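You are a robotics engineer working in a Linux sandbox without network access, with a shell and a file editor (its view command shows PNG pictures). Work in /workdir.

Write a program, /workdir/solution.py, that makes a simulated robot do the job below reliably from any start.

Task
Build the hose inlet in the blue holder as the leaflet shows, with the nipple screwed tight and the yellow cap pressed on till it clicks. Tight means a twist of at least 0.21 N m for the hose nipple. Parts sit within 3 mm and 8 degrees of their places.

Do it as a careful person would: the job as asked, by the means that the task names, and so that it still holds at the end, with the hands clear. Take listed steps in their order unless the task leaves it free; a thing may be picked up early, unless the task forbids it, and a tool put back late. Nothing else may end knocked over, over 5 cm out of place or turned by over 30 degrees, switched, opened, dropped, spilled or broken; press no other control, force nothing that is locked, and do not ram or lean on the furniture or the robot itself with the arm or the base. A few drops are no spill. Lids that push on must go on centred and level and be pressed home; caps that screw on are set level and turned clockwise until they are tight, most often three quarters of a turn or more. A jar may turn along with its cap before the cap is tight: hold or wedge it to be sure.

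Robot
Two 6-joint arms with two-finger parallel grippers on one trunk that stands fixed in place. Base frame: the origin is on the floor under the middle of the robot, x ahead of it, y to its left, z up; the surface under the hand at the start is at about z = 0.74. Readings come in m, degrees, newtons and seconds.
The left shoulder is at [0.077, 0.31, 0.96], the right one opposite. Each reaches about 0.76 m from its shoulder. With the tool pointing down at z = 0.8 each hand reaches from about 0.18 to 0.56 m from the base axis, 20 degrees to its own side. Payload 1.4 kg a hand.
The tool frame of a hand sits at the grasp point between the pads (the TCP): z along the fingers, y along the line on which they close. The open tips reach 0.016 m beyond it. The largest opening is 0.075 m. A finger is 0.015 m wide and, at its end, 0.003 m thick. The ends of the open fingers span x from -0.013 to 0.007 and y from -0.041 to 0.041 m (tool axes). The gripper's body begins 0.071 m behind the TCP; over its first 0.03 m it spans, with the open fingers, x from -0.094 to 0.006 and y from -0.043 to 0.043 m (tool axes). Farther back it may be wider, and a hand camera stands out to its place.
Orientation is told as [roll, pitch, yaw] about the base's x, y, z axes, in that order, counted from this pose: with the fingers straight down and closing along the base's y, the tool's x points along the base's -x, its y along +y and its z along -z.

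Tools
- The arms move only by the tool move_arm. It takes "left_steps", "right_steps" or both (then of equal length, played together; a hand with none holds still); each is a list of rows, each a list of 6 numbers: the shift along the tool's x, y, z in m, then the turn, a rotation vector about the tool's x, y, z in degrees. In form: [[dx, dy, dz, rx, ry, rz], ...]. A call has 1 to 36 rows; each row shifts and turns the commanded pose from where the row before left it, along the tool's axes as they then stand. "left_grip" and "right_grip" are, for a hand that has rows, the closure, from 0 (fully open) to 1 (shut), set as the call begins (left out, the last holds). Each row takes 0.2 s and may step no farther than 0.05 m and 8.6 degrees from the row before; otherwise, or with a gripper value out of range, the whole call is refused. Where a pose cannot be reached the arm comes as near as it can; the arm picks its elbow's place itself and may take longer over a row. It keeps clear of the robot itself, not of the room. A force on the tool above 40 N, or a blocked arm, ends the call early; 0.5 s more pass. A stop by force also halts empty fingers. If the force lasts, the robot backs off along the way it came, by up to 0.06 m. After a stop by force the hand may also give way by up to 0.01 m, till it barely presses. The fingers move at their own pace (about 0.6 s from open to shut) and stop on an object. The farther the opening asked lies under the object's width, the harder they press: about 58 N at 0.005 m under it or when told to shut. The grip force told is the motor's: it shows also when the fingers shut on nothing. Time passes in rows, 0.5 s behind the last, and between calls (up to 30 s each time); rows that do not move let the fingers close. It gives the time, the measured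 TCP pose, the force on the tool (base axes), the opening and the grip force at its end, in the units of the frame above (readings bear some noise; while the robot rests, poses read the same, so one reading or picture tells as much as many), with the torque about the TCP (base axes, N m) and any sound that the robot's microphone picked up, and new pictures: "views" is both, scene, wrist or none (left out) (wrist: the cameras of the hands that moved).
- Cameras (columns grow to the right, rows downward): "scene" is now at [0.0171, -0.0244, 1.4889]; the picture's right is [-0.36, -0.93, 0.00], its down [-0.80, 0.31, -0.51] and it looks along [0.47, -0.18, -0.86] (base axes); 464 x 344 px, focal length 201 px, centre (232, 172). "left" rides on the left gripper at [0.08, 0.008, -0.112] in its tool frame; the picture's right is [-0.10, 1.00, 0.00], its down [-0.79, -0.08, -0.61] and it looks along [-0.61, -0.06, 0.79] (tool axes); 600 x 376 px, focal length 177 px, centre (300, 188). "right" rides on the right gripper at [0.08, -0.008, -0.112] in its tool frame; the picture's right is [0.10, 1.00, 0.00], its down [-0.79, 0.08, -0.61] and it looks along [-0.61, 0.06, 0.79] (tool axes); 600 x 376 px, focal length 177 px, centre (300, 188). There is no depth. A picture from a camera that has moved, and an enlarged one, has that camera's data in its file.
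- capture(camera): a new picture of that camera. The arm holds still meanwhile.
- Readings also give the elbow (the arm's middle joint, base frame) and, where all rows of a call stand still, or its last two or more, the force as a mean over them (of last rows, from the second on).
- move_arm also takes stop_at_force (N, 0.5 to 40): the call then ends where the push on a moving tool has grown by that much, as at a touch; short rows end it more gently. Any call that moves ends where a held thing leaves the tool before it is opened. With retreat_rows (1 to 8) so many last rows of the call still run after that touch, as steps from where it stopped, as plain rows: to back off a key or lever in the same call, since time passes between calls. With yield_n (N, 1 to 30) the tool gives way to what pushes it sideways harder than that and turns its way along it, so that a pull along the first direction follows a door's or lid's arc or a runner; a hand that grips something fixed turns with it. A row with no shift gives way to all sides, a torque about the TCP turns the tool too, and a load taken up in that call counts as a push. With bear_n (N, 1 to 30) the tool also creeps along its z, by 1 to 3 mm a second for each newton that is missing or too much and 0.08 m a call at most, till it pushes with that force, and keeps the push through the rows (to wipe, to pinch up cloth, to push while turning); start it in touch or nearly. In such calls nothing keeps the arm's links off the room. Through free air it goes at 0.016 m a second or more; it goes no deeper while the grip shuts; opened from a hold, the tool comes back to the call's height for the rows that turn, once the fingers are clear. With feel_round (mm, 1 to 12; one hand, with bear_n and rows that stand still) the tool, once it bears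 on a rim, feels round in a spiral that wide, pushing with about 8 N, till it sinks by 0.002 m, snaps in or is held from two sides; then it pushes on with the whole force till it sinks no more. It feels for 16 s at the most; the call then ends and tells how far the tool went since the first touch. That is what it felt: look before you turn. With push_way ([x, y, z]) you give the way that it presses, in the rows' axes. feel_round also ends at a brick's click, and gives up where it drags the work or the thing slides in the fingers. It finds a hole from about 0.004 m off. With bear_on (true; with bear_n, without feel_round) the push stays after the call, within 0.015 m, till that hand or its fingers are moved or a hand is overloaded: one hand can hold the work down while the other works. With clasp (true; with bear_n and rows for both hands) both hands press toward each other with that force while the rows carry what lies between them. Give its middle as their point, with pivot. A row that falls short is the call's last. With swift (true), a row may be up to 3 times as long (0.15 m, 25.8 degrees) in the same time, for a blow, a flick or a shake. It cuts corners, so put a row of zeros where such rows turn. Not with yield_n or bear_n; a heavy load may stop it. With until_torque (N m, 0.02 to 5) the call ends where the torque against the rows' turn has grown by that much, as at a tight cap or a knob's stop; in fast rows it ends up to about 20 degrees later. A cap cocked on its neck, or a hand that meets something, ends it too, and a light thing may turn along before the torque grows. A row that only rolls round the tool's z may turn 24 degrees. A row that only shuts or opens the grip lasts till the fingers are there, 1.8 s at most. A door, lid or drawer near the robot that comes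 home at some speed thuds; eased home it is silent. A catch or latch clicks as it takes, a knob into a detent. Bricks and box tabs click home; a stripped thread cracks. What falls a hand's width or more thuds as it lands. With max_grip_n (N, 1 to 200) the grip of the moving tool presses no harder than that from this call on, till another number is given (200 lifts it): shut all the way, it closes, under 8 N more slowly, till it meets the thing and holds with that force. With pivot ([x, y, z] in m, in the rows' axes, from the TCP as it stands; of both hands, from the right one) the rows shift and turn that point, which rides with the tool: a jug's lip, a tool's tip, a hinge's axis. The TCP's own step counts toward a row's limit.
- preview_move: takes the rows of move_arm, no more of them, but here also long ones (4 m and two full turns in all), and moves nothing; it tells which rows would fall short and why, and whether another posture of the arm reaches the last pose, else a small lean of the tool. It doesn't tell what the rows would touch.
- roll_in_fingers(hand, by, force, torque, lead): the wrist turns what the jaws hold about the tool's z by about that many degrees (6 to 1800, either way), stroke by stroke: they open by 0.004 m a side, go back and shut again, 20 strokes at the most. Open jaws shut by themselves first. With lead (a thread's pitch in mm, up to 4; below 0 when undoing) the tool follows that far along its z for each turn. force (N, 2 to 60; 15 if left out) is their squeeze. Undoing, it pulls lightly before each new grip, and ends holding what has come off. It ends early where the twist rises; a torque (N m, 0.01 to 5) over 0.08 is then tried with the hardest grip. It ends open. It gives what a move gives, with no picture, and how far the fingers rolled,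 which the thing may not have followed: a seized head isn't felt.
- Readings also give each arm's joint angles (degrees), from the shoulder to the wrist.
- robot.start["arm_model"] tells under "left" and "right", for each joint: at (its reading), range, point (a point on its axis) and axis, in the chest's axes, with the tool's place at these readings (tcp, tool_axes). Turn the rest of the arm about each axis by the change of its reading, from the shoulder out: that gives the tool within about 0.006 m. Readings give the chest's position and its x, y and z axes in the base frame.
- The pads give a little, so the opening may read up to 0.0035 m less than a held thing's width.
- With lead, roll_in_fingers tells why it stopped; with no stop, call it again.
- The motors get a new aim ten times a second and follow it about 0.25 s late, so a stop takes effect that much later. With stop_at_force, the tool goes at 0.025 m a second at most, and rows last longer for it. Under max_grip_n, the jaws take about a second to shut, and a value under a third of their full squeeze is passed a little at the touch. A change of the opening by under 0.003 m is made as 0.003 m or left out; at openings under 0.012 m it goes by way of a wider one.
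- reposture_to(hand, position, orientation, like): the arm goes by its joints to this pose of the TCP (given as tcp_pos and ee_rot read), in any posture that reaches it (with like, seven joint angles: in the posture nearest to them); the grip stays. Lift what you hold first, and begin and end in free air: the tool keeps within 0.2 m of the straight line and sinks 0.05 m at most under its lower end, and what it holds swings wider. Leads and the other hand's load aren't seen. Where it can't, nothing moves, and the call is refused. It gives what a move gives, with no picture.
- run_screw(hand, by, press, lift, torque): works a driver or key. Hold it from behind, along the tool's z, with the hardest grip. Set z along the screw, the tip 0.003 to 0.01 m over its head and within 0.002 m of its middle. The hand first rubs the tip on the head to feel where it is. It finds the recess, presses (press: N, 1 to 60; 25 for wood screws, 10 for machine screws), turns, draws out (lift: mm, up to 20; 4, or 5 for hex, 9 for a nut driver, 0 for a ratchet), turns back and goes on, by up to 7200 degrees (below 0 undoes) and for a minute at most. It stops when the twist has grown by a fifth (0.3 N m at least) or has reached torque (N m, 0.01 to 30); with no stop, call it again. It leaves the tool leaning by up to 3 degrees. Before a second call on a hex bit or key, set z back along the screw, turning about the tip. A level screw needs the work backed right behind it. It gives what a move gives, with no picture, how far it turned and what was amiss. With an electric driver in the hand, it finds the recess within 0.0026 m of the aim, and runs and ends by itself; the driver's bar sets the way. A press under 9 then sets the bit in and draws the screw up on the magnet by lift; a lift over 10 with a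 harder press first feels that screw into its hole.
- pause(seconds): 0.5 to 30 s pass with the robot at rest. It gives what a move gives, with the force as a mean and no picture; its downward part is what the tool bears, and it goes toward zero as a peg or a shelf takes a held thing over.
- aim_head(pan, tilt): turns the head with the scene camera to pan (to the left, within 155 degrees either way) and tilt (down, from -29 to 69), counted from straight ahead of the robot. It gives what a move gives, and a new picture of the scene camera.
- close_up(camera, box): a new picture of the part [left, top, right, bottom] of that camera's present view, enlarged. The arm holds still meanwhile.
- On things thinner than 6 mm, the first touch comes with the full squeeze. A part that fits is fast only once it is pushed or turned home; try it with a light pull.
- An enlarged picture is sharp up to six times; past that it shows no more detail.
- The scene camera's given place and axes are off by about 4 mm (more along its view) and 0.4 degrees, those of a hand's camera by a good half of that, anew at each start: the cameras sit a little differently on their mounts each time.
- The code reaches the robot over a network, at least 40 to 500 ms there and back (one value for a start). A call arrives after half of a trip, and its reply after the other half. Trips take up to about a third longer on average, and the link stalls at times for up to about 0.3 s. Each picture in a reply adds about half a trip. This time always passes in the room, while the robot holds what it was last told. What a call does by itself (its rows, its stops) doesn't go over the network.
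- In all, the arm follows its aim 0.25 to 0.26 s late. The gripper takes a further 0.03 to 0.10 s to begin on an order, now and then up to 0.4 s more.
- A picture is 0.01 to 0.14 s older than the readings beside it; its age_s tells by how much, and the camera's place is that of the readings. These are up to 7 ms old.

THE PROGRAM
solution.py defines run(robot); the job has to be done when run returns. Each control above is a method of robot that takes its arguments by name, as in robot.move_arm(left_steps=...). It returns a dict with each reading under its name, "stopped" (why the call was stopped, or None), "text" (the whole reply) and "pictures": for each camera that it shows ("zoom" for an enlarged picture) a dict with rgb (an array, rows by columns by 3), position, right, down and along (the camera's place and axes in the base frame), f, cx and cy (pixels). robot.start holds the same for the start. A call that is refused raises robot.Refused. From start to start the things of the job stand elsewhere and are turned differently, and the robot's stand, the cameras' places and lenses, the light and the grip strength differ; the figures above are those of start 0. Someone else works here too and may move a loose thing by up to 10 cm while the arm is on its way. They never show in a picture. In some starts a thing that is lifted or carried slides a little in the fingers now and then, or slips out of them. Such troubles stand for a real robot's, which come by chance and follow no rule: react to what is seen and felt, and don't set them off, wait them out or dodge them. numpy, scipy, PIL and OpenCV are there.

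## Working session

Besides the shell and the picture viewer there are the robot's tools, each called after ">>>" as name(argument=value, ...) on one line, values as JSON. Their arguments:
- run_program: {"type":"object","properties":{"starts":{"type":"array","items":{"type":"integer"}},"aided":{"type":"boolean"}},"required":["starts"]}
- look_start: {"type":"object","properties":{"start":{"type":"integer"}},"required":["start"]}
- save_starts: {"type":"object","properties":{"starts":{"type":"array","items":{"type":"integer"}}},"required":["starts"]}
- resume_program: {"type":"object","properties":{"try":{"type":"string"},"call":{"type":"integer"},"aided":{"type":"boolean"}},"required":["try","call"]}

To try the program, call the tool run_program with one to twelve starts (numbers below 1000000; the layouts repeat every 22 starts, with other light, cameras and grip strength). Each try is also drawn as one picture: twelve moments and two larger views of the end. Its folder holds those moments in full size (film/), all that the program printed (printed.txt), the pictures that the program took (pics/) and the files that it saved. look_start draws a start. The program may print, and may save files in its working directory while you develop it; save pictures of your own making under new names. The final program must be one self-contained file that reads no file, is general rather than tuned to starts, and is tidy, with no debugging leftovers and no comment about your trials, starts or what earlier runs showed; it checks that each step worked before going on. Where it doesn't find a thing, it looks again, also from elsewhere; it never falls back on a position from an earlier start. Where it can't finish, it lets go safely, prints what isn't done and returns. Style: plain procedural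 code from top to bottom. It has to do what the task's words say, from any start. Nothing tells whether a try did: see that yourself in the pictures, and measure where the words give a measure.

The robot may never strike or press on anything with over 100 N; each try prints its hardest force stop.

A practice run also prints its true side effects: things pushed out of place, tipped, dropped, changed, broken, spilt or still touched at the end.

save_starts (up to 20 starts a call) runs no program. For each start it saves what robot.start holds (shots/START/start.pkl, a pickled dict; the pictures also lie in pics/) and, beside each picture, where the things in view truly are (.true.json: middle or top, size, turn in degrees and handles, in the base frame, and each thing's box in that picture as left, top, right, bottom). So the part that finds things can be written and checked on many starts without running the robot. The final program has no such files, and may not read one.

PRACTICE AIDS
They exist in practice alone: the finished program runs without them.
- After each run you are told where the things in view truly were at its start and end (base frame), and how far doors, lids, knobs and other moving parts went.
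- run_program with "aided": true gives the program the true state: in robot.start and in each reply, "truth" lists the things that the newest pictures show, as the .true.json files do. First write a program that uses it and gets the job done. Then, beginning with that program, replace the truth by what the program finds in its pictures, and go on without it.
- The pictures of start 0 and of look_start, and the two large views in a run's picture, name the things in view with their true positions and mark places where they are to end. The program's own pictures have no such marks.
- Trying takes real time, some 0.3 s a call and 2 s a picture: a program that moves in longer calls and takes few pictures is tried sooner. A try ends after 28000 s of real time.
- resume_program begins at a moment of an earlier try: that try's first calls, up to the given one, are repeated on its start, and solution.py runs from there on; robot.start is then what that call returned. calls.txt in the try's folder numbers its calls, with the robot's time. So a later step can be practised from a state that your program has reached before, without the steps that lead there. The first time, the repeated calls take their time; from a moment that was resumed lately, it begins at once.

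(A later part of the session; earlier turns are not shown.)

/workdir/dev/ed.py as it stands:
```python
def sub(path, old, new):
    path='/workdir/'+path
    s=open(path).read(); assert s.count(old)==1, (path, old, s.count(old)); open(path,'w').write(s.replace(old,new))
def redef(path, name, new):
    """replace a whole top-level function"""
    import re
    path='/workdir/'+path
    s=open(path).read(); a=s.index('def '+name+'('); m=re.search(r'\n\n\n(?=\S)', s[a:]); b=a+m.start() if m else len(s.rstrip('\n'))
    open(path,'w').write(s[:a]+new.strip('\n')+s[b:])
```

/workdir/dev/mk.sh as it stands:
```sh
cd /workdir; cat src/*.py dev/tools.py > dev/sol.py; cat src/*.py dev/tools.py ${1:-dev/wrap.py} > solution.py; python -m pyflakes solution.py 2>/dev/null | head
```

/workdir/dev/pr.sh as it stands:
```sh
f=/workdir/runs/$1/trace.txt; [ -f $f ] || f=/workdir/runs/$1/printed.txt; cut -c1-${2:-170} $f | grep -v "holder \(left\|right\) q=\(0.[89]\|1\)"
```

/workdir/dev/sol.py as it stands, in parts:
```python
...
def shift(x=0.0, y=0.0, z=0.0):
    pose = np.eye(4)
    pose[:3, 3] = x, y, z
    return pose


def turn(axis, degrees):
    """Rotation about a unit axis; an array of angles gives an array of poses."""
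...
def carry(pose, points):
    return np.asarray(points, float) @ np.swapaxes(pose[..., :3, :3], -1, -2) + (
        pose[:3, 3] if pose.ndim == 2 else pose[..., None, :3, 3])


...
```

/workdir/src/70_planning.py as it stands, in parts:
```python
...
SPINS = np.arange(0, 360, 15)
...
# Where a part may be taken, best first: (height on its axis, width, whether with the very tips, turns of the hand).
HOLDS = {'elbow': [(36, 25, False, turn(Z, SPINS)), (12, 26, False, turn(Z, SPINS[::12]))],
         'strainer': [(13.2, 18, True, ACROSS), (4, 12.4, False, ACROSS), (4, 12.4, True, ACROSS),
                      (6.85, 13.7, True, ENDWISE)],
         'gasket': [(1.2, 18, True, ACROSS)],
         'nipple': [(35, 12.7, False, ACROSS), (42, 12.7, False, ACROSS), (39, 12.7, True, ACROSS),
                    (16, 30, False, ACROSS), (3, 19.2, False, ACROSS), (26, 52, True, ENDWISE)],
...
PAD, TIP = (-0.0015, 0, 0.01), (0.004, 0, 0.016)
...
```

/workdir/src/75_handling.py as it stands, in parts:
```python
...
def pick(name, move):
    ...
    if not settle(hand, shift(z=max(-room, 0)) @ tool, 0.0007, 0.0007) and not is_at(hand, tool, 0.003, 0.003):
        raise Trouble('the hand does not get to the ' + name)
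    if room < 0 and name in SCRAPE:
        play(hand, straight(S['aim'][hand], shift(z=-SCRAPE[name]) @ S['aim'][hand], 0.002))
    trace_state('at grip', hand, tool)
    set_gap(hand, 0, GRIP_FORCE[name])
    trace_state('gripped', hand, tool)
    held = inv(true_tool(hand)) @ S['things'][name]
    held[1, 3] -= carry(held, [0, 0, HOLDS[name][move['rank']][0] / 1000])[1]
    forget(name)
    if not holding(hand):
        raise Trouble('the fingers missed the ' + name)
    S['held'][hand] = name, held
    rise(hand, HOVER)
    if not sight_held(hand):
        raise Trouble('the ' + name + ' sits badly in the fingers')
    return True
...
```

```bash
cd /workdir; python - <<'E'
import sys; sys.path.insert(0,'dev')
from ed import *
sub('src/70_planning.py', "(12, 26, False, turn(Z, SPINS[::12]))],", "(12, 26, False, turn(Z, SPINS[::12])),\n                   (13, 20, False, shift(0.03) @ turn(Y, 90) @ turn(Z, SPINS[::2]))],")
sub('src/75_handling.py', "carry(held, [0, 0, HOLDS[name][move['rank']][0] / 1000])[1]", "carry(held @ grip, PAD)[1]")
E
sh dev/mk.sh; L=14 python dev/plantest.py 6 elbow
```

```text
elbow 1 costs [9.9, 6.7, 14.7, 8.9, 11.5, 15.0] cpu max 17.7
elbow 4 costs [13.9, 15.7, 15.9, 15.3, 12.7, 13.6] cpu max 19.6
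```

>>> run_program(starts=[8,16,17,18,19,2,22,23,25,28,29,36])

```text
start 8: the program ran to its end; ended at 643 s after 478 calls; force stops 0; side effects: none; picture: runs/039_start8/film.png
truly, at the start (base frame, m): inlet elbow middle [0.594, -0.101, 0.761], turned -180.0 degrees; mesh strainer middle [0.394, -0.131, 0.747], turned 85.0 degrees; fibre gasket middle [0.488, 0.128, 0.761], turned -122.0 degrees; hose nipple middle [0.64, -0.013, 0.753], turned -121.0 degrees; dust cap middle [0.529, -0.203, 0.75], turned 31.0 degrees; inlet parts board middle [0.488, 0.128, 0.751], turned -122.0 degrees
truly, at the end (base frame, m): inlet elbow middle [0.5, -0.063, 0.781], turned -92.0 degrees; mesh strainer middle [0.5, -0.05, 0.783], turned 21.0 degrees; fibre gasket middle [0.501, -0.05, 0.792], turned -158.0 degrees; hose nipple middle [0.5, -0.05, 0.819], turned 114.0 degrees; dust cap middle [0.5, -0.05, 0.838], turned 32.0 degrees
Done: elbow into the holder
Done: strainer into the elbow
Done: gasket onto the strainer
The nipple is tightened to about 0.42 N m.
Done: nipple screwed tight
Done: cap pressed on
cpu 47.3

start 16: the program ran to its end; ended at 841 s after 355 calls; force stops 0; side effects: none; picture: runs/039_start16/film.png
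truly, at the start (base frame, m): inlet elbow middle [0.443, -0.268, 0.761], turned -36.0 degrees; mesh strainer middle [0.603, 0.02, 0.747], turned -67.0 degrees; fibre gasket middle [0.437, 0.074, 0.761], turned -72.0 degrees; hose nipple middle [0.525, -0.102, 0.753], turned -39.0 degrees; dust cap middle [0.415, -0.375, 0.75], turned -7.0 degrees; inlet parts board middle [0.437, 0.074, 0.751], turned -72.0 degrees
truly, at the end (base frame, m): inlet elbow middle [0.45, -0.163, 0.781], turned -90.0 degrees; fibre gasket middle [0.437, 0.074, 0.761], turned -72.0 degrees; hose nipple middle [0.525, -0.102, 0.753], turned -39.0 degrees; dust cap middle [0.415, -0.375, 0.75], turned -7.0 degrees
Done: elbow into the holder
Done: strainer into the elbow
Given up: the gasket could not be put in
Not done: gasket onto the strainer, nipple screwed tight, cap pressed on
cpu 37.9

start 17: the program ran to its end; ended at 989 s after 749 calls; force stops 0; side effects: none; picture: runs/039_start17/film.png
truly, at the start (base frame, m): inlet elbow middle [0.366, -0.215, 0.761], turned 25.0 degrees; hose nipple middle [0.441, -0.138, 0.753], turned -16.0 degrees; dust cap middle [0.549, -0.331, 0.75], turned 155.0 degrees; inlet parts board middle [0.551, 0.022, 0.751], turned -81.0 degrees
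truly, at the end (base frame, m): inlet elbow middle [0.499, -0.163, 0.781], turned -93.0 degrees; hose nipple middle [0.5, -0.15, 0.819], turned 144.0 degrees; dust cap middle [0.5, -0.15, 0.838], turned 169.0 degrees
Trying again: the elbow cannot be seen against the holder
Done: elbow into the holder
Trying again: the strainer is not where it was
Done: strainer into the elbow
Done: gasket onto the strainer
Trying again: the hand does not get to the nipple
The nipple is tightened to about 0.39 N m.
Done: nipple screwed tight
Done: cap pressed on
cpu 134.9

start 18: the program ran to its end; ended at 834 s after 637 calls; force stops 0; side effects: none; picture: runs/039_start18/film.png
truly, at the start (base frame, m): inlet elbow middle [0.446, -0.076, 0.761], turned 88.0 degrees; mesh strainer middle [0.503, -0.164, 0.747], turned -69.0 degrees; fibre gasket middle [0.449, 0.07, 0.761], turned -81.0 degrees; hose nipple middle [0.675, -0.01, 0.753], turned 2.0 degrees; dust cap middle [0.546, -0.341, 0.75], turned -118.0 degrees; inlet parts board middle [0.449, 0.07, 0.751], turned -81.0 degrees
truly, at the end (base frame, m): inlet elbow middle [0.549, -0.113, 0.781], turned -92.0 degrees; mesh strainer middle [0.549, -0.1, 0.783], turned -82.0 degrees; fibre gasket middle [0.55, -0.1, 0.792], turned -88.0 degrees; hose nipple middle [0.55, -0.1, 0.819], turned 25.0 degrees; dust cap middle [0.55, -0.1, 0.838], turned -83.0 degrees
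Done: elbow into the holder
Trying again: the strainer sits badly in the fingers
Done: strainer into the elbow
Done: gasket onto the strainer
Trying again: there is no way to take the nipple
Trying again: there is no way to take the nipple
Trying again: the nipple sits badly in the fingers
The nipple is tightened to about 0.38 N m.
Done: nipple screwed tight
Done: cap pressed on
cpu 94.4

start 19: the program ran to its end; ended at 727 s after 558 calls; force stops 0; side effects: none; picture: runs/039_start19/film.png
truly, at the start (base frame, m): inlet elbow middle [0.545, -0.437, 0.761], turned 146.0 degrees; mesh strainer middle [0.402, 0.012, 0.747], turned 90.0 degrees; hose nipple middle [0.386, 0.109, 0.753], turned -106.0 degrees; dust cap middle [0.545, -0.134, 0.75], turned -175.0 degrees
truly, at the end (base frame, m): inlet elbow middle [0.449, -0.113, 0.781], turned -93.0 degrees; mesh strainer middle [0.45, -0.1, 0.783], turned 65.0 degrees; hose nipple middle [0.45, -0.1, 0.819], turned 68.0 degrees; dust cap middle [0.45, -0.1, 0.838], turned -158.0 degrees
Done: elbow into the holder
Done: strainer into the elbow
Done: gasket onto the strainer
The nipple is tightened to about 0.41 N m.
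Done: nipple screwed tight
Done: cap pressed on
cpu 56.7

start 2: the program ran to its end; ended at 697 s after 513 calls; force stops 0; side effects: none; picture: runs/039_start2/film.png
truly, at the start (base frame, m): inlet elbow middle [0.512, -0.115, 0.761], turned 78.0 degrees; mesh strainer middle [0.571, -0.092, 0.747], turned 23.0 degrees; fibre gasket middle [0.354, 0.09, 0.761], turned -91.0 degrees; hose nipple middle [0.574, 0.178, 0.753], turned 48.0 degrees; dust cap middle [0.6, -0.017, 0.75], turned -152.0 degrees; inlet parts board middle [0.354, 0.09, 0.751], turned -91.0 degrees
truly, at the end (base frame, m): inlet elbow middle [0.45, -0.013, 0.781], turned -92.0 degrees; mesh strainer middle [0.45, 0.0, 0.783], turned 35.0 degrees; fibre gasket middle [0.45, 0.0, 0.792], turned -62.0 degrees; hose nipple middle [0.45, 0.0, 0.819], turned -51.0 degrees; dust cap middle [0.45, 0.0, 0.838], turned -138.0 degrees
Done: elbow into the holder
Done: strainer into the elbow
Done: gasket onto the strainer
The nipple is tightened to about 0.52 N m.
Done: nipple screwed tight
Done: cap pressed on
cpu 60.5

start 22: the program ran to its end; ended at 646 s after 500 calls; force stops 0; side effects: none; picture: runs/039_start22/film.png
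truly, at the start (base frame, m): inlet elbow middle [0.29, -0.135, 0.761], turned 155.0 degrees; mesh strainer middle [0.514, -0.152, 0.747], turned 26.0 degrees; fibre gasket middle [0.456, 0.179, 0.761], turned -129.0 degrees; hose nipple middle [0.426, -0.035, 0.753], turned 34.0 degrees; dust cap middle [0.523, 0.05, 0.75], turned -175.0 degrees; inlet parts board middle [0.456, 0.179, 0.751], turned -129.0 degrees
truly, at the end (base frame, m): inlet elbow middle [0.5, -0.063, 0.781], turned -92.0 degrees; mesh strainer middle [0.5, -0.05, 0.783], turned 37.0 degrees; hose nipple middle [0.5, -0.05, 0.819], turned -50.0 degrees; dust cap middle [0.5, -0.05, 0.838], turned 170.0 degrees
Done: elbow into the holder
Done: strainer into the elbow
Done: gasket onto the strainer
The nipple is tightened to about 0.46 N m.
Done: nipple screwed tight
Done: cap pressed on
cpu 46.2

start 23: the program ran to its end; ended at 806 s after 561 calls; force stops 0; side effects: none; picture: runs/039_start23/film.png
truly, at the start (base frame, m): inlet elbow middle [0.436, -0.133, 0.761], turned 6.0 degrees; mesh strainer middle [0.519, 0.075, 0.747], turned -54.0 degrees; fibre gasket middle [0.453, 0.225, 0.761], turned -93.0 degrees; hose nipple middle [0.592, 0.094, 0.753], turned 118.0 degrees; dust cap middle [0.329, 0.039, 0.75], turned -76.0 degrees; inlet parts board middle [0.453, 0.225, 0.751], turned -93.0 degrees
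truly, at the end (base frame, m): inlet elbow middle [0.45, -0.013, 0.781], turned -92.0 degrees; mesh strainer middle [0.451, 0.0, 0.783], turned -72.0 degrees; fibre gasket middle [0.451, 0.0, 0.792], turned -130.0 degrees; hose nipple middle [0.45, 0.0, 0.819], turned -51.0 degrees; dust cap middle [0.45, 0.0, 0.838], turned -123.0 degrees
Done: elbow into the holder
Done: strainer into the elbow
Done: gasket onto the strainer
Trying again: the hand does not get to the nipple
The nipple is tightened to about 0.43 N m.
Done: nipple screwed tight
Done: cap pressed on
cpu 72.8

start 25: the program ran to its end; ended at 965 s after 644 calls; force stops 0; side effects: none; picture: runs/039_start25/film.png
truly, at the start (base frame, m): inlet elbow middle [0.666, -0.138, 0.761], turned -6.0 degrees; mesh strainer middle [0.461, -0.112, 0.747], turned -88.0 degrees; fibre gasket middle [0.435, 0.068, 0.761], turned -124.0 degrees; hose nipple middle [0.498, 0.104, 0.756], turned -151.0 degrees; dust cap middle [0.497, -0.227, 0.75], turned -169.0 degrees; inlet parts board middle [0.434, 0.068, 0.751], turned -124.0 degrees
truly, at the end (base frame, m): inlet elbow middle [0.55, -0.113, 0.781], turned -92.0 degrees; mesh strainer middle [0.549, -0.1, 0.783], turned -73.0 degrees; fibre gasket middle [0.55, -0.1, 0.792], turned -137.0 degrees; hose nipple middle [0.55, -0.1, 0.819], turned 24.0 degrees; dust cap middle [0.55, -0.1, 0.838], turned 160.0 degrees
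Done: elbow into the holder
Done: strainer into the elbow
Done: gasket onto the strainer
Trying again: the hand does not get to the nipple
The nipple is tightened to about 0.42 N m.
Done: nipple screwed tight
Done: cap pressed on
cpu 82.4

start 28: the program ran to its end; ended at 847 s after 590 calls; force stops 0; side effects: none; picture: runs/039_start28/film.png
truly, at the start (base frame, m): inlet elbow middle [0.637, -0.389, 0.761], turned 169.0 degrees; mesh strainer middle [0.503, -0.161, 0.747], turned -162.0 degrees; fibre gasket middle [0.488, 0.174, 0.761], turned -100.0 degrees; hose nipple middle [0.377, 0.125, 0.753], turned 109.0 degrees; dust cap middle [0.344, -0.131, 0.75], turned 37.0 degrees; inlet parts board middle [0.488, 0.174, 0.751], turned -100.0 degrees; leaflet middle [0.695, -0.082, 0.873], turned -91.0 degrees
truly, at the end (base frame, m): inlet elbow middle [0.449, -0.063, 0.781], turned -93.0 degrees; mesh strainer middle [0.45, -0.05, 0.783], turned 18.0 degrees; fibre gasket middle [0.45, -0.05, 0.792], turned -148.0 degrees; hose nipple middle [0.45, -0.05, 0.819], turned 99.0 degrees; dust cap middle [0.45, -0.05, 0.838], turned 83.0 degrees
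Done: elbow into the holder
Trying again: the strainer cannot be seen against the holder
Done: strainer into the elbow
Done: gasket onto the strainer
The nipple is tightened to about 0.39 N m.
Done: nipple screwed tight
Done: cap pressed on
cpu 73.8

start 29: the program ran to its end; ended at 888 s after 537 calls; force stops 0; side effects: none; picture: runs/039_start29/film.png
truly, at the start (base frame, m): inlet elbow middle [0.418, -0.337, 0.761], turned -27.0 degrees; mesh strainer middle [0.334, 0.023, 0.747], turned -176.0 degrees; fibre gasket middle [0.527, 0.132, 0.761], turned -88.0 degrees; hose nipple middle [0.613, 0.143, 0.753], turned -175.0 degrees; dust cap middle [0.497, -0.269, 0.75], turned 65.0 degrees; leaflet middle [0.695, -0.147, 0.873], turned -94.0 degrees; inlet parts board middle [0.527, 0.132, 0.751], turned -88.0 degrees
truly, at the end (base frame, m): inlet elbow middle [0.5, -0.063, 0.781], turned -92.0 degrees; mesh strainer middle [0.5, -0.05, 0.783], turned 124.0 degrees; hose nipple middle [0.5, -0.05, 0.819], turned 131.0 degrees; dust cap middle [0.5, -0.05, 0.838], turned 68.0 degrees
Done: elbow into the holder
Done: strainer into the elbow
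Done: gasket onto the strainer
Trying again: the hand does not get to the nipple
The nipple is tightened to about 0.40 N m.
Done: nipple screwed tight
Trying again: the cap has not clicked
Done: cap pressed on
cpu 55.9

start 36: the program ran to its end; ended at 698 s after 506 calls; force stops 0; side effects: none; picture: runs/039_start36/film.png
truly, at the start (base frame, m): inlet elbow middle [0.47, -0.274, 0.761], turned -81.0 degrees; mesh strainer middle [0.302, 0.078, 0.747], turned 68.0 degrees; fibre gasket middle [0.37, 0.231, 0.761], turned -102.0 degrees; hose nipple middle [0.34, 0.329, 0.752], turned -130.0 degrees; dust cap middle [0.334, -0.088, 0.75], turned 31.0 degrees; inlet parts board middle [0.37, 0.231, 0.751], turned -102.0 degrees; leaflet middle [0.763, 0.143, 0.873], turned -105.0 degrees
truly, at the end (base frame, m): inlet elbow middle [0.45, 0.037, 0.781], turned -92.0 degrees; mesh strainer middle [0.45, 0.05, 0.783], turned -75.0 degrees; fibre gasket middle [0.45, 0.05, 0.792], turned 98.0 degrees; hose nipple middle [0.45, 0.05, 0.819], turned 178.0 degrees; dust cap middle [0.45, 0.05, 0.838], turned 62.0 degrees; inlet parts board middle [0.37, 0.231, 0.751], turned -102.0 degrees
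Done: elbow into the holder
Done: strainer into the elbow
Done: gasket onto the strainer
The nipple is tightened to about 0.41 N m.
Done: nipple screwed tight
Done: cap pressed on
cpu 63.5
```

```bash
cd /workdir && ls runs | tail -15 && wc -l src/*.py && sh dev/pr.sh 039_start16 220 | tail -80
```

```text
038_start7
038_start8
038_start9
039_start16
039_start17
039_start18
039_start19
039_start2
039_start22
039_start23
039_start25
039_start28
039_start29
039_start36
039_start8
   89 src/10_geometry.py
   48 src/20_kinematics.py
  109 src/30_shapes.py
  202 src/40_vision.py
  186 src/50_calibration.py
  130 src/55_finding.py
   57 src/58_clearance.py
  187 src/60_motion.py
  157 src/70_planning.py
  219 src/75_handling.py
  321 src/80_assembly.py
  146 src/85_fastening.py
   35 src/90_main.py
 1886 total
  [103] c228 cap scene q=0.98 
  [104] c230 sought gasket left q=0.85 
  [105] c231 sought gasket left q=0.87 
  plan gasket cost 2.1 st 1/2 rank 0 slant 20 from [0.435 0.075 0.771] tilt 20 to [ 0.45  -0.152  0.821] tilt 20
  [106] c236 gasket right q=0.38 [ 8.   4.6  0.2  0.1 -0.   0. ]
  [107] c239 board scene q=0.92 
  [108] c240 gasket scene q=0.84 
  [109] c240 nipple scene q=0.84 
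  [110] c241 cap scene q=0.98 
  [111] c243 sought gasket left q=0.85 
  [112] c244 sought gasket left q=0.87 
  plan gasket cost 2.1 st 1/2 rank 0 slant 20 from [0.435 0.075 0.771] tilt 20 to [ 0.45  -0.152  0.821] tilt 20
  [113] c249 gasket right q=0.41 [ 7.   6.2  0.2 -0.1 -0.1  1.9]
  [114] c252 board scene q=0.92 
  [115] c253 gasket scene q=0.84 
  [116] c253 nipple scene q=0.84 
  [117] c254 cap scene q=0.98 
  [118] c256 sought gasket left q=0.85 
  [119] c257 sought gasket left q=0.87 
  plan gasket cost 2.1 st 1/2 rank 0 slant 20 from [0.435 0.075 0.771] tilt 20 to [ 0.45  -0.152  0.821] tilt 20
  [120] c262 gasket right q=0.43 [ 7.1  7.7  0.2  0.  -0.1 -0.1]
  [121] c265 board scene q=0.92 
  [122] c266 gasket scene q=0.84 
  [123] c266 nipple scene q=0.84 
  [124] c267 cap scene q=0.98 
  [125] c269 sought gasket left q=0.85 
  [126] c270 sought gasket left q=0.87 
  plan gasket cost 2.1 st 1/2 rank 0 slant 20 from [0.435 0.076 0.771] tilt 20 to [ 0.45  -0.152  0.821] tilt 20
  [127] c275 gasket right q=0.44 [ 7.3  3.8  0.2 -0.1 -0.1 -0.6]
  [128] c278 board scene q=0.92 
  [129] c279 gasket scene q=0.84 
  [130] c279 nipple scene q=0.83 
  [131] c280 cap scene q=0.98 
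  [132] c282 sought gasket left q=0.85 
  [133] c283 sought gasket left q=0.87 
  plan gasket cost 2.2 st 1/2 rank 0 slant 20 from [0.436 0.076 0.771] tilt 20 to [ 0.45  -0.152  0.821] tilt 20
  [134] c288 gasket right q=0.55 [ 4.3  7.4  0.2 -0.  -0.2 -1.8]
  [135] c291 board scene q=0.92 
  [136] c292 gasket scene q=0.84 
  [137] c292 nipple scene q=0.82 
  [138] c293 cap scene q=0.98 
  [139] c295 sought gasket left q=0.85 
  [140] c296 sought gasket left q=0.87 
  plan gasket cost 2.2 st 1/2 rank 0 slant 20 from [0.435 0.076 0.771] tilt 20 to [ 0.45  -0.152  0.821] tilt 20
  [141] c301 gasket right q=0.56 [ 6.1  6.7  0.2 -0.  -0.2  1.6]
  [142] c304 board scene q=0.92 
  [143] c305 gasket scene q=0.84 
  [144] c305 nipple scene q=0.83 
  [145] c306 cap scene q=0.98 
  [146] c308 sought gasket left q=0.85 
  [147] c309 sought gasket left q=0.87 
  plan gasket cost 2.1 st 1/2 rank 0 slant 20 from [0.435 0.076 0.771] tilt 20 to [ 0.45  -0.152  0.821] tilt 20
  [148] c314 gasket right q=0.43 [ 8.1  5.3  0.2 -0.1 -0.1  0.6]
  [149] c317 board scene q=0.92 
  [150] c318 gasket scene q=0.84 
  [151] c318 nipple scene q=0.83 
  [152] c319 cap scene q=0.98 
  [153] c321 sought gasket left q=0.85 
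  [154] c322 sought gasket left q=0.87 
  plan gasket cost 2.2 st 1/2 rank 0 slant 20 from [0.436 0.075 0.771] tilt 20 to [ 0.45  -0.152  0.821] tilt 20
  [155] c327 gasket right q=0.57 [ 4.8  7.3  0.2 -0.1 -0.1  0.9]
  [156] c330 board scene q=0.92 
  [157] c331 gasket scene q=0.84 
  [158] c331 nipple scene q=0.84 
  [159] c332 cap scene q=0.98 
  [160] c334 sought gasket left q=0.85 
  [161] c335 sought gasket left q=0.87 
  plan gasket cost 2.1 st 1/2 rank 0 slant 20 from [0.435 0.075 0.77 ] tilt 20 to [ 0.45  -0.152  0.821] tilt 20
  [162] c340 gasket right q=0.36 [7.7 4.9 0.1 0.1 0.1 0.6]
  [163] c343 board scene q=0.92 
  [164] c344 gasket scene q=0.84 
  [165] c344 nipple scene q=0.81 
  [166] c345 cap scene q=0.98 
  [167] c347 sought gasket left q=0.85 
  [168] c348 sought gasket left q=0.87 
  plan gasket cost 2.2 st 1/2 rank 0 slant 20 from [0.435 0.076 0.771] tilt 20 to [ 0.45  -0.152  0.821] tilt 20
  [169] c353 gasket right q=0.44 [ 7.5  3.5  0.2 -0.  -0.2  0.9]
Given up: the gasket could not be put in
Not done: gasket onto the strainer, nipple screwed tight, cap pressed on
cpu 37.9
```

```bash
cd /workdir && cat src/75_handling.py src/80_assembly.py
```

```text
# ---------------------------------------------------------------- taking and setting down

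GRIP_FORCE = {'elbow': 30, 'strainer': 10, 'gasket': 8, 'nipple': 40, 'cap': 12}


def about(point, rotation):
    return shift(*point) @ rotation @ shift(*-np.asarray(point))


def tips(gap):
    """The corners of the finger tips in the tool's frame."""
    return np.array([(x, side * gap / 2, z) for side in (-1, 1)
                     for x, z in ((0.006, 0.016), (-0.004, 0.016), (-0.01, 0.012))])


def best_fit(view, shape, guesses, radius, doubt, covers, level=True):
    """Fits the shape's outline from the guesses; with a radius, from where they best suit its colours.

    Returns (quality, pose).
    """
    starts = guesses[:1] if radius else guesses
    for colour, solids, _ in shape[:2] if radius else []:
        starts = starts + [pose for _, pose in match(view, colour_mask(view, colour, covers), solids,
                                                     guesses, radius, level)[:4]]
    fits = [fit(view, shape, start, doubt(start), covers, reaches)[1::-1]
            for start in starts for reaches in (NARROW, MEDIUM, WIDE[1:])]
    return max(fits, key=lambda result: result[0])


def levelled(name, pose):
    """The pose without the slight lean that a fit leaves in a standing part."""
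    if abs(pose[2, 2]) < 0.999:
        return pose
    lean = np.cross(pose[:3, 2], Z) * np.sign(pose[2, 2])
    return about(carry(pose, middle(name)), nudged(np.eye(4), np.r_[0, 0, 0, lean])) @ pose


def forget(name):
    S['last'][name] = carry(S['things'].pop(name), middle(name))


def locate(hand, name, radius=0.0):
    """Measures a resting part's pose with the hand's camera; if it is not about where it was, it is forgotten."""
    guess = S['things'][name]
    point = carry(guess, middle(name))
    view = look(hand, point, 2.4 * extent(name) + 2 * radius + 0.01)
    covers = covers_for(view, name, guess)
    guesses = [guess]
    if radius and (name == 'elbow' or not stands_level(name, guess)):
        across = np.cross(guess[:3, 2], Z)
        pitches = (0, -12, 12, -24, 24) if name != 'elbow' and norm(across) > 0.5 else (0,)
        guesses = [about(point, turn(Z, yaw) @ turn(across / max(norm(across), 0.5), pitch)) @ guess @ turn(Z, roll)
                   for yaw in (0, -12, 12) for pitch in pitches for roll in (0, 20, 40)[:3 if name == 'nipple' else 1]]
    quality, pose = best_fit(view, SHAPES[name], guesses, radius, lambda start: doubt_of(name, start, 1.0), covers)
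    trace(name, view, SHAPES[name], pose, covers, quality, offset(pose, guess))
    if quality > 0.62:
        S['things'][name] = levelled(name, pose)
    else:
        forget(name)
    return quality > 0.62


def find_closely(hand, name, point, width):
    """Searches a picture from the hand for the part, however it rests. Returns (quality, pose)."""
    view = look(hand, point, width)
    best = find(view, name, LEANS[name])
    if best[0] < 0.85:
        other = find(view, name, tumbled(name))
        best = other if other[0] > best[0] + 0.04 else best
    trace('sought ' + name, view, SHAPES[name], np.eye(4) if best[1] is None else best[1], (), best[0])
    return best


def search(name):
    """Looks for a loose part with the head's camera, then with the hands' from several sides."""
    park()
    guess = survey_all()[name][1]
    S['things'].pop(name, None)
    likely = [] if guess is None else [carry(guess, middle(name))]
    likely += [np.r_[S['last'][name][:2], TABLE + 0.01]] if name in S['last'] else []
    likely += [carry(pose, 0.02 * Z) for other, pose in everything().items() if other in ('holder', 'board')]
    grid = [np.array([x, y, TABLE]) for y in (0.1, -0.1, 0.3, -0.3, 0.5, -0.5) for x in (0.33, 0.5, 0.65)]
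    tours = [(point, bearing) for bearing in (0, 75, -75) for point in likely] + [(point, 0) for point in grid]
    best = 0.0, None
    for count, (point, bearing) in enumerate(tours):
        hand = overlook(point, 65, 0.2, bearing)
        if hand:
            quality, pose = find_closely(hand, name, point, 0.2)
            if quality > 0.5:
                closer = find_closely(hand, name, carry(pose, middle(name)), 2.4 * extent(name) + 0.03)
                best = max(best, closer, key=lambda result: result[0])
        if best[0] > (0.72 if count < 2 * len(likely) else 0.62):
            sunk = TABLE - np.vstack(solids_at(name, best[1]))[:, 2].min()
            S['things'][name] = shift(z=max(sunk, 0)) @ levelled(name, best[1])
            return
    raise Impasse('the ' + name + ' was not found')


def sight_held(hand):
    """Measures how the part sits in the fingers; tells whether it was seen."""
    name, held = S['held'][hand]
    tool = true_tool(hand)
    guess, pads = tool @ held, tool @ shift(0, 0, 0.011)
    view = look(hand, carry(guess, middle(name)), 2.4 * extent(name) + 0.02)
    covers = covers_for(view, name, guess, ['elbow'] * (name == 'strainer'))

    def doubt(start, scale):
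        slide = doubt_about(start, (2 * scale, 0.3, scale), (0.5, 5 * scale, 1), pads)
        return slide + doubt_about(start, 0, (0, 0, 3 + 3 * scale), start)

    quality, pose = best_fit(view, SHAPES[name], [guess], 0, lambda start: doubt(start, 0.3), covers)
    if quality < 0.85:
        spins = (0, -15, 15, -30, 30) if name in ('elbow', 'nipple') else (0,)
        guesses = [pads @ turn(Y, swing) @ inv(pads) @ guess @ turn(Z, spin)
                   for swing in (0, -10, 10, -20, 20, -32, 32, -45, 45) for spin in spins]
        moved = best_fit(view, SHAPES[name], guesses, 0.01, lambda start: doubt(start, 1.5), covers, level=False)
        quality, pose = moved if moved[0] > quality + 0.1 else (quality, pose)
    trace('held ' + name, view, SHAPES[name], pose, covers, quality, offset(inv(pads) @ pose, inv(pads) @ guess))
    if quality > 0.5:
        S['held'][hand] = name, inv(tool) @ pose
    return quality > 0.5


def nearest(name, pose, grip, tool):
    """The tool pose for this grip on the part that is most like the given one."""
    spin = 0
    if name != 'elbow':
        wanted = inv(pose) @ tool @ inv(grip)
        spin = np.degrees(np.arctan2(wanted[1, 0] - wanted[0, 1], wanted[0, 0] + wanted[1, 1]))
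    return pose @ turn(Z, spin) @ grip


def pick(name, move):
    """Takes the part as planned and lifts it; returns False if it lies otherwise than the plan assumed."""
    hand, grip, planned = move['hand'], move['grip'], move['tool']
    S['width'], S['trying'] = move['width'], (hand, planned)
    park(but=hand)
    if norm(offset(backed(planned, HOVER), true_tool(hand))) > 0.01:
        travel(hand, backed(planned, HOVER))
    set_gap(hand, S['width'] + OPENING)
    if not locate(hand, name, 0.02):
        return False
    tool = nearest(name, S['things'][name], grip, planned)
    change = offset(tool, planned)
    if norm(change[:3]) > 0.009 or norm(change[3:]) > np.radians(10) or not feasible(hand, name, tool, [name]):
        return False
    settle(hand, backed(tool, 0.016), 0.002, 0.002)
    if not locate(hand, name):
        raise Trouble('the ' + name + ' is not where it was')
    tool = nearest(name, S['things'][name], grip, tool)
    corners = carry(tool, tips(S['width']))
    room = min([corners[:, 2].min() - TABLE] + [distance_to(other, pose, corners).min()
                                                for other, pose in everything().items() if other != name])
    if not settle(hand, shift(z=max(-room, 0)) @ tool, 0.0007, 0.0007) and not is_at(hand, tool, 0.003, 0.003):
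        raise Trouble('the hand does not get to the ' + name)
    if room < 0 and name in SCRAPE:
        play(hand, straight(S['aim'][hand], shift(z=-SCRAPE[name]) @ S['aim'][hand], 0.002))
    trace_state('at grip', hand, tool)
    set_gap(hand, 0, GRIP_FORCE[name])
    trace_state('gripped', hand, tool)
    held = inv(true_tool(hand)) @ S['things'][name]
    held[1, 3] -= carry(held @ grip, PAD)[1]
    forget(name)
    if not holding(hand):
        raise Trouble('the fingers missed the ' + name)
    S['held'][hand] = name, held
    rise(hand, HOVER)
    if not sight_held(hand):
        raise Trouble('the ' + name + ' sits badly in the fingers')
    return True


def let_go(hand, lift=HOVER - 0.01):
    """Opens the fingers and draws the hand off."""
    if hand in S['held']:
        name, pose = S['held'].pop(hand)
        S['last'][name] = carry(true_tool(hand) @ pose, middle(name))
    set_gap(hand, max(S['gap'][hand], S['width']) + OPENING)
    settle(hand, backed(true_tool(hand), 0.015), 0.003, 0.003, 2)
    rise(hand, lift)


def tool_for(move, target):
    """The tool pose that puts the held part at the target, with its turn about its own axis as planned."""
    name, held = S['held'][move['hand']]
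    return nearest(name, target, inv(held), move['target'] @ move['grip'])


def set_down(name, move):
    """Lowers the part onto the bench and leaves it there."""
    hand = move['hand']
    held = S['held'][hand][1]
    tool = tool_for(move, move['target'])
    lowest = carry(tool, np.vstack(solids_at(name, held) + [tips(S['width'])]))[:, 2].min()
    tool = shift(z=TABLE - lowest) @ tool
    settle(hand, shift(z=0.005) @ tool, 0.002, 0.002)
    settle(hand, shift(z=-0.002) @ tool, 0.002, 0.001, 3)
    trace_state('down', hand, tool)
    let_go(hand)
    S['things'][name] = tool @ held
    locate(hand, name, 0.02)


def convey(name, move, seat):
    """Carries the held part to above its station, or to another if it has slid too far. Returns the move."""
    hand = move['hand']
    S['trying'] = hand, move['target'] @ move['grip']
    for attempt in range(3):
        tool = tool_for(move, move['target'])
        if not feasible(hand, name, tool if move['seated'] else shift(z=0.004) @ tool,
                        list(S['built']) * move['seated']):
            move = plan(name, seat, move)
        elif attempt:
            break
        travel(hand, shift(z=0.032) @ tool_for(move, move['target']))
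        sight_held(hand)
    return move


# ---------------------------------------------------------------- the inlet in its holder

ORDER = ['elbow', 'strainer', 'gasket', 'nipple', 'cap']
POCKET_FLOOR, SOCKET_HEIGHT, NIPPLE_LENGTH = 0.02, 0.042, 0.052
# How far below its entry the foot of each part is when the fingers let go, and when it has come to rest.
CARRIED_DEPTH = {'elbow': 0.012, 'strainer': 0.008, 'gasket': -0.004, 'nipple': 0.003, 'cap': 0.015}
RESTING_DEPTH = {'elbow': 0.012, 'strainer': 0.0252, 'gasket': 0.0115, 'nipple': 0.003, 'cap': 0.0162}


def floor():
    """The middle of the pocket's floor: the foot of the upright inlet."""
    return holder_pose() @ shift(z=POCKET_FLOOR)


def built(name):
    return holder_pose() @ S['built'][name]


def entry(name):
    """The middle of the opening that the part goes into, or of the barb's end that it goes over."""
    if name == 'elbow':
        return holder_pose() @ shift(z=NEST[:, 2].max())
    if name == 'cap':
        return shift(*carry(built('nipple'), NIPPLE_LENGTH * Z))
    return shift(*carry(built('elbow'), SOCKET_HEIGHT * Z))


def depth_of(name):
    below, top = ('nipple', NIPPLE_LENGTH) if name == 'cap' else ('elbow', SOCKET_HEIGHT)
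    return top - (inv(S['built'][below]) @ S['built'][name])[2, 3]


def sight_inlet(hand, without=None):
    """Measures how the elbow, with what is on it, sits in the pocket, where it has play and can be left leaning."""
    seat, last = floor(), built('elbow')
    names = [name for name in ('elbow', 'nipple', 'cap') if name in S['built'] and name != without]
    solids = [solid for name in names for solid in solids_at(name, inv(last) @ built(name))]
    height = np.vstack(solids)[:, 2].max()
    view = look(hand, carry(seat, height / 2 * Z), height + 0.04)
    shape, covers = [('yellow', solids, [])], covers_for(view, 'elbow', seat, names)
    upright = shift(*last[:2, 3], seat[2, 3]) @ turn(Z, heading(last[:3, 0]))
    quality, pose = best_fit(view, shape, [upright, seat], 0,
                             lambda start: doubt_about(start, (0.8, 0.8, 0.1), (0.15, 0.15, 2)), covers)
    leaning = [last] + [seat @ shift(z=0.001) @ turn(axis, 4) for axis in (X, Y, -X, -Y)]
    other = best_fit(view, shape, leaning, 0, lambda start: doubt_about(start, (0.6, 0.6, 0.4), 2.5), covers)
    quality, pose = other if other[0] > quality + 0.12 else (quality, pose)
    trace('inlet', view, shape, pose, covers, quality, offset(inv(seat) @ pose, np.eye(4)))
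    if quality > 0.55:
        S['built'] = {name: inv(holder_pose()) @ pose @ inv(last) @ built(name) for name in S['built']}
    return quality > 0.55


def leans():
    error = offset(built('elbow'), floor())
    return norm(error[3:5]) > np.radians(1.6) or error[2] > 0.0012 or norm(error[:2]) > 0.002


def sight_fitted(hand, name):
    """Measures the depth and turn of the nipple or the cap; tells whether it stands straight on the inlet."""
    last = built(name)
    view = look(hand, carry(last, middle(name)), 2 * extent(name) + 0.02)
    covers = covers_for(view, name, last)
    guesses = [last @ turn(Z, yaw) for yaw in yaws_of(name, np.eye(4), 10)]
    quality, pose = best_fit(view, SHAPES[name], guesses, 0,
                             lambda start: doubt_about(start, (0.6, 0.6, 1.5), (1.5, 1.5, 8)), covers)
    seen = inv(built('elbow')) @ pose
    trace('fitted ' + name, view, SHAPES[name], pose, covers, quality, offset(seen, np.eye(4)))
    straight = quality > 0.65 and angle_between(seen[:3, 2], Z) < 6 and norm(seen[:2, 3]) < 0.0035
    if straight:
        S['built'][name] = S['built']['elbow'] @ shift(z=seen[2, 3]) @ turn(Z, heading(seen[:3, 0]))
    return straight


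def sight_socket(hand, name):
    """Tells whether the strainer or the gasket is 'seated' in the socket, lies 'askew' there or is 'absent'."""
    mouth = built('elbow') @ shift(z=SOCKET_HEIGHT)
    view = look(hand, mouth[:3, 3], 0.04)

    def disc(radius, depth):
        return paint(view['rgb'].shape[:2], [project(view, carry(mouth, turned((radius, -depth))))]) > 0

    depth = 1000 * RESTING_DEPTH['gasket'] - 2.4 * (name == 'gasket')
    window = disc(8.8, 1)
    ring = disc(8, depth) & ~disc(6.4, depth) & window
    outside = disc(3.8, depth) & window
    if name == 'gasket':
        shows = tone('red', view['rgb']) > 0.25
        outside &= disc(3.8, depth + 2.4)
        outside |= disc(11, 0) & ~disc(10.2, depth) & ~disc(10.2, depth + 2.4)
    else:
        bright = view['rgb'].max(2)
        shows = (tone('yellow', view['rgb']) < 0.3) & (bright > 0.35 * np.percentile(bright[disc(11, 0)], 80))
    trace_socket(name, view, shows, ring, outside)
    if shows[ring].mean() > 0.85 and shows[outside].mean() < 0.05:
        return 'seated'
    return 'askew' if shows[disc(11, 0)].mean() > 0.12 else 'absent'


def inlet_grip(height, pad, gap, spins, sweep=0):
    """Chooses how to reach the upright inlet with the pad at this height on its axis.

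    Returns the hand, the tool's pose in the floor's frame and how far, up to sweep, it can then turn clockwise.
    """
    turns = np.arange(0, sweep + 1, 10)
    best = -np.inf, None
    for hand in SIDE:
        for slant in range(0, 50, 5):
            grips = turn(Z, spins[:, None] - turns) @ hand_pose(height * Z, 0, slant) @ shift(*-np.array(pad))
            tools = floor() @ grips
            spare = leeway(hand, tools)
            usable = spare > 3
            usable[:, 0] &= leeway(hand, shift(z=0.035) @ tools[:, 0]) > 2
            if usable.any():
                usable[usable] = clearance(hand, tools[usable], gap, list(S['built']))[0] > 0.006
            usable = np.cumprod(usable, 1) > 0
            reach = 10 * usable.sum(1) - 10
            score = (reach - 2 * abs(slant - 8) + np.where(usable, spare, 15).min(1).clip(0, 15)
                     - 30 * norm(tools[:, 0, :3, 3] - true_tool(hand)[:3, 3], axis=1) - 1000 * (reach < 0))
            index = score.argmax()
            best = max(best, (score[index], hand, grips[index, 0], reach[index]), key=lambda result: result[0])
    if best[3] < min(sweep, 30):
        raise Trouble('no hand can get round the inlet')
    trace_note('inlet_grip', best[1], 'tilt', angle_between(best[2][:3, 2], -Z), 'sweep', best[3])
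    return best[1:]


def approach(hand, grip, gap):
    """Takes the opened hand to above a grip on the inlet, and measures anew where that is."""
    park(but=hand)
    travel(hand, shift(z=0.035) @ floor() @ grip)
    set_gap(hand, gap)
    if not sight_holder(hand):
        raise Trouble('the holder is not to be seen')
    sight_inlet(hand)


def as_it_leans(grip):
    elbow = built('elbow')
    return elbow @ turn(Z, -heading(S['built']['elbow'][:3, 0])) @ grip


def relax(hand):
    """Takes back what the command lies beyond the tool, so that nothing springs when the fingers open."""
    play(hand, straight(S['aim'][hand], S['read'][hand], 0.004))


def straighten():
    """Takes hold of the leaning inlet by its topmost part and sets it upright."""
    name = [name for name in ('elbow', 'nipple', 'cap') if name in S['built']][-1]
    height, width = HOLDS[name][0][:2]
    S['width'] = width / 1000
    height = (inv(S['built']['elbow']) @ S['built'][name])[2, 3] + height / 1000
    hand, grip, _ = inlet_grip(height, PAD, S['width'] + OPENING, SPINS)
    approach(hand, grip, S['width'] + OPENING)
    settle(hand, shift(z=0.02) @ as_it_leans(grip), 0.002, 0.002)
    settle(hand, as_it_leans(grip), 0.001, 0.001)
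    set_gap(hand, 0, GRIP_FORCE[name])
    settle(hand, floor() @ grip, 0.0005, 0.001, 8)
    let_go(hand)
    S['built'] = {other: shift(z=POCKET_FLOOR) @ inv(S['built']['elbow']) @ pose for other, pose in S['built'].items()}


def jog(name):
    """Presses lightly with the shut finger tips on a part that lies askew in the socket."""
    S['width'] = 0
    hand, grip, _ = inlet_grip(SOCKET_HEIGHT, TIP, 0, SPINS)
    approach(hand, grip, 0)
    settle(hand, shift(z=0.008) @ as_it_leans(grip), 0.0007, 0.002)
    for depth in (-0.003, 0.001, 0.004):
        settle(hand, shift(z=-depth) @ as_it_leans(grip), 0.001, 0.001, 2)
    rise(hand, HOVER)


def in_place(name):
    """Looks whether the part is in its seat, and puts right a leaning inlet or a part that lies askew."""
    hidden = name in ('strainer', 'gasket')
    if name not in S['built']:
        base = floor() if name == 'elbow' else built('elbow')
        height = entry(name)[2, 3] - RESTING_DEPTH[name] - base[2, 3]
        S['built'][name] = inv(holder_pose()) @ base @ shift(z=height)
    doubts = 0
    for bearing in (0, 45, -45, 0, 45, -45, 0, 45):
        hand = overlook(entry(name)[:3, 3], 72 if hidden else 45, 0.17, bearing)
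        if not (hand and sight_holder(hand)):
            continue
        found = sight_inlet(hand, without=None if name == 'elbow' else name)
        state = 'absent'
        if found and hidden:
            state = sight_socket(hand, name)
        elif found and (name == 'elbow' or sight_fitted(hand, name)):
            state = 'seated' if name == 'elbow' or depth_of(name) > 0.5 * RESTING_DEPTH[name] else 'absent'
        trace_note(name, state, 'leans', leans())
        if state == 'seated' and not leans():
            return True
        if state == 'seated':
            straighten()
        elif state == 'askew':
            jog(name)
        elif doubts:
            break
        doubts += state == 'absent'
    del S['built'][name]
    return False


# ---------------------------------------------------------------- putting the parts in

def sight_all(name, hand):
    """Measures the holder, the held part and the inlet from where the hand is."""
    if not (sight_holder(hand) and sight_held(hand)):
        raise Trouble('the ' + name + ' cannot be seen against the holder')
    if S['built']:
        sight_inlet(hand)


def line_up(name, move, height, across, along):
    """Holds the part at that height over its entry, correcting and looking in turn.

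    Returns the tool's pose that has the part's foot at the entry.
    """
    hand = move['hand']
    tool = tool_for(move, entry(name))
    for attempt in range(6):
        if min(leeway(hand, shift(z=height) @ tool), leeway(hand, tool)) < 0.5:
            raise Trouble('the ' + name + ' cannot be held over its place')
        settle(hand, shift(z=height) @ tool, 0.8 * across, 0.8 * along)
        sight_all(name, hand)
        tool = tool_for(move, entry(name))
        trace_state(f'line_up {height:.4f}', hand, shift(z=height) @ tool)
        if is_at(hand, shift(z=height) @ tool, across * (1 + attempt / 5), along * (1 + attempt / 5)):
            return tool
    raise Trouble('the ' + name + ' cannot be lined up')


def put_in(name, move):
    """Lowers the held part into its place and lets go. Thin parts fall the last bit: the fingers do not fit in."""
    hand = move['hand']
    sight_all(name, hand)
    tips_below = -carry(inv(S['held'][hand][1]), tips(S['width']))[:, 2].min()
    line_up(name, move, max(tips_below, 0) + 0.009, 0.002, 0.003)
    if name in ('strainer', 'gasket'):
        tips_below = -carry(inv(S['held'][hand][1]), tips(S['width']))[:, 2].min()
        line_up(name, move, tips_below + 0.003, 0.00055, 0.0014)
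        return let_go(hand)
    for _ in range(3):
        tool = line_up(name, move, 0.003, 0.0009, 0.0016)
        for depth in np.arange(CARRIED_DEPTH[name] + 0.002, 0, -0.004)[::-1]:
            settle(hand, shift(z=-depth) @ tool, 0.001, 0.0012, 3)
            reached = tool[2, 3] - true_tool(hand)[2, 3]
            trace_state(f'depth {depth:.3f}', hand, tool)
            if reached < depth - 0.0035:
                break
        if reached > 0.6 * CARRIED_DEPTH[name]:
            return let_go(hand)
        settle(hand, shift(z=0.006) @ tool, 0.002, 0.002, 4)
    raise Trouble('the ' + name + ' does not go in')


def recover(trouble):
    """After a setback: sets down what is still held, and frees the hand that was at work."""
    print('Trying again:', trouble)
    if S['trying'] and not isinstance(trouble, Slip):
        S['failed'].append(S['trying'])
    S['trying'] = None
    for hand in SIDE:
        if norm(offset(parking(hand), true_tool(hand))[:3]) > 0.05:
            try:
                relax(hand)
                if hand in S['held']:
                    name = S['held'][hand][0]
                    rise(hand, 0.03)
                    set_down(name, convey(name, plan(name, None, S['move']), None))
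            except Trouble as further:
                print('Letting go:', further)
            if hand in S['held'] or np.min(clearance(hand, true_tool(hand)[None], S['gap'][hand])) < 0.012:
                let_go(hand)


def shift_once(name, seat):
    """Moves a loose part one station on: into its seat, or to a free spot on the way there."""
    if name not in S['things']:
        search(name)
    try:
        S['move'] = plan(name, seat)
    except Trouble:
        forget(name)
        raise
    if pick(name, S['move']):
        move = convey(name, S['move'], seat)
        (put_in if move['seated'] else set_down)(name, move)


def make_room():
    """Moves parts away that stand so close to the nest that the inlet would hide or block them."""
    for name in ORDER[1:]:
        for _ in range(6):
            try:
                if name not in S['things']:
                    search(name)
                if norm((carry(S['things'][name], middle(name)) - floor()[:3, 3])[:2]) > 0.034 + extent(name):
                    break
                shift_once(name, None)
            except Trouble as trouble:
                recover(trouble)


def install(name):
    """Brings the part to its seat and checks that it is there, trying again after each setback."""
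    S['failed'] = []
    for _ in range(16):
        try:
            near = name in S['last'] and norm((S['last'][name] - floor()[:3, 3])[:2]) < 0.04
            if near and name not in S['things'] and in_place(name):
                return
            shift_once(name, entry(name) @ shift(z=-CARRIED_DEPTH[name]))
        except Trouble as trouble:
            S['built'].pop(name, None)
            recover(trouble)
    raise Trouble('the ' + name + ' could not be put in')
```

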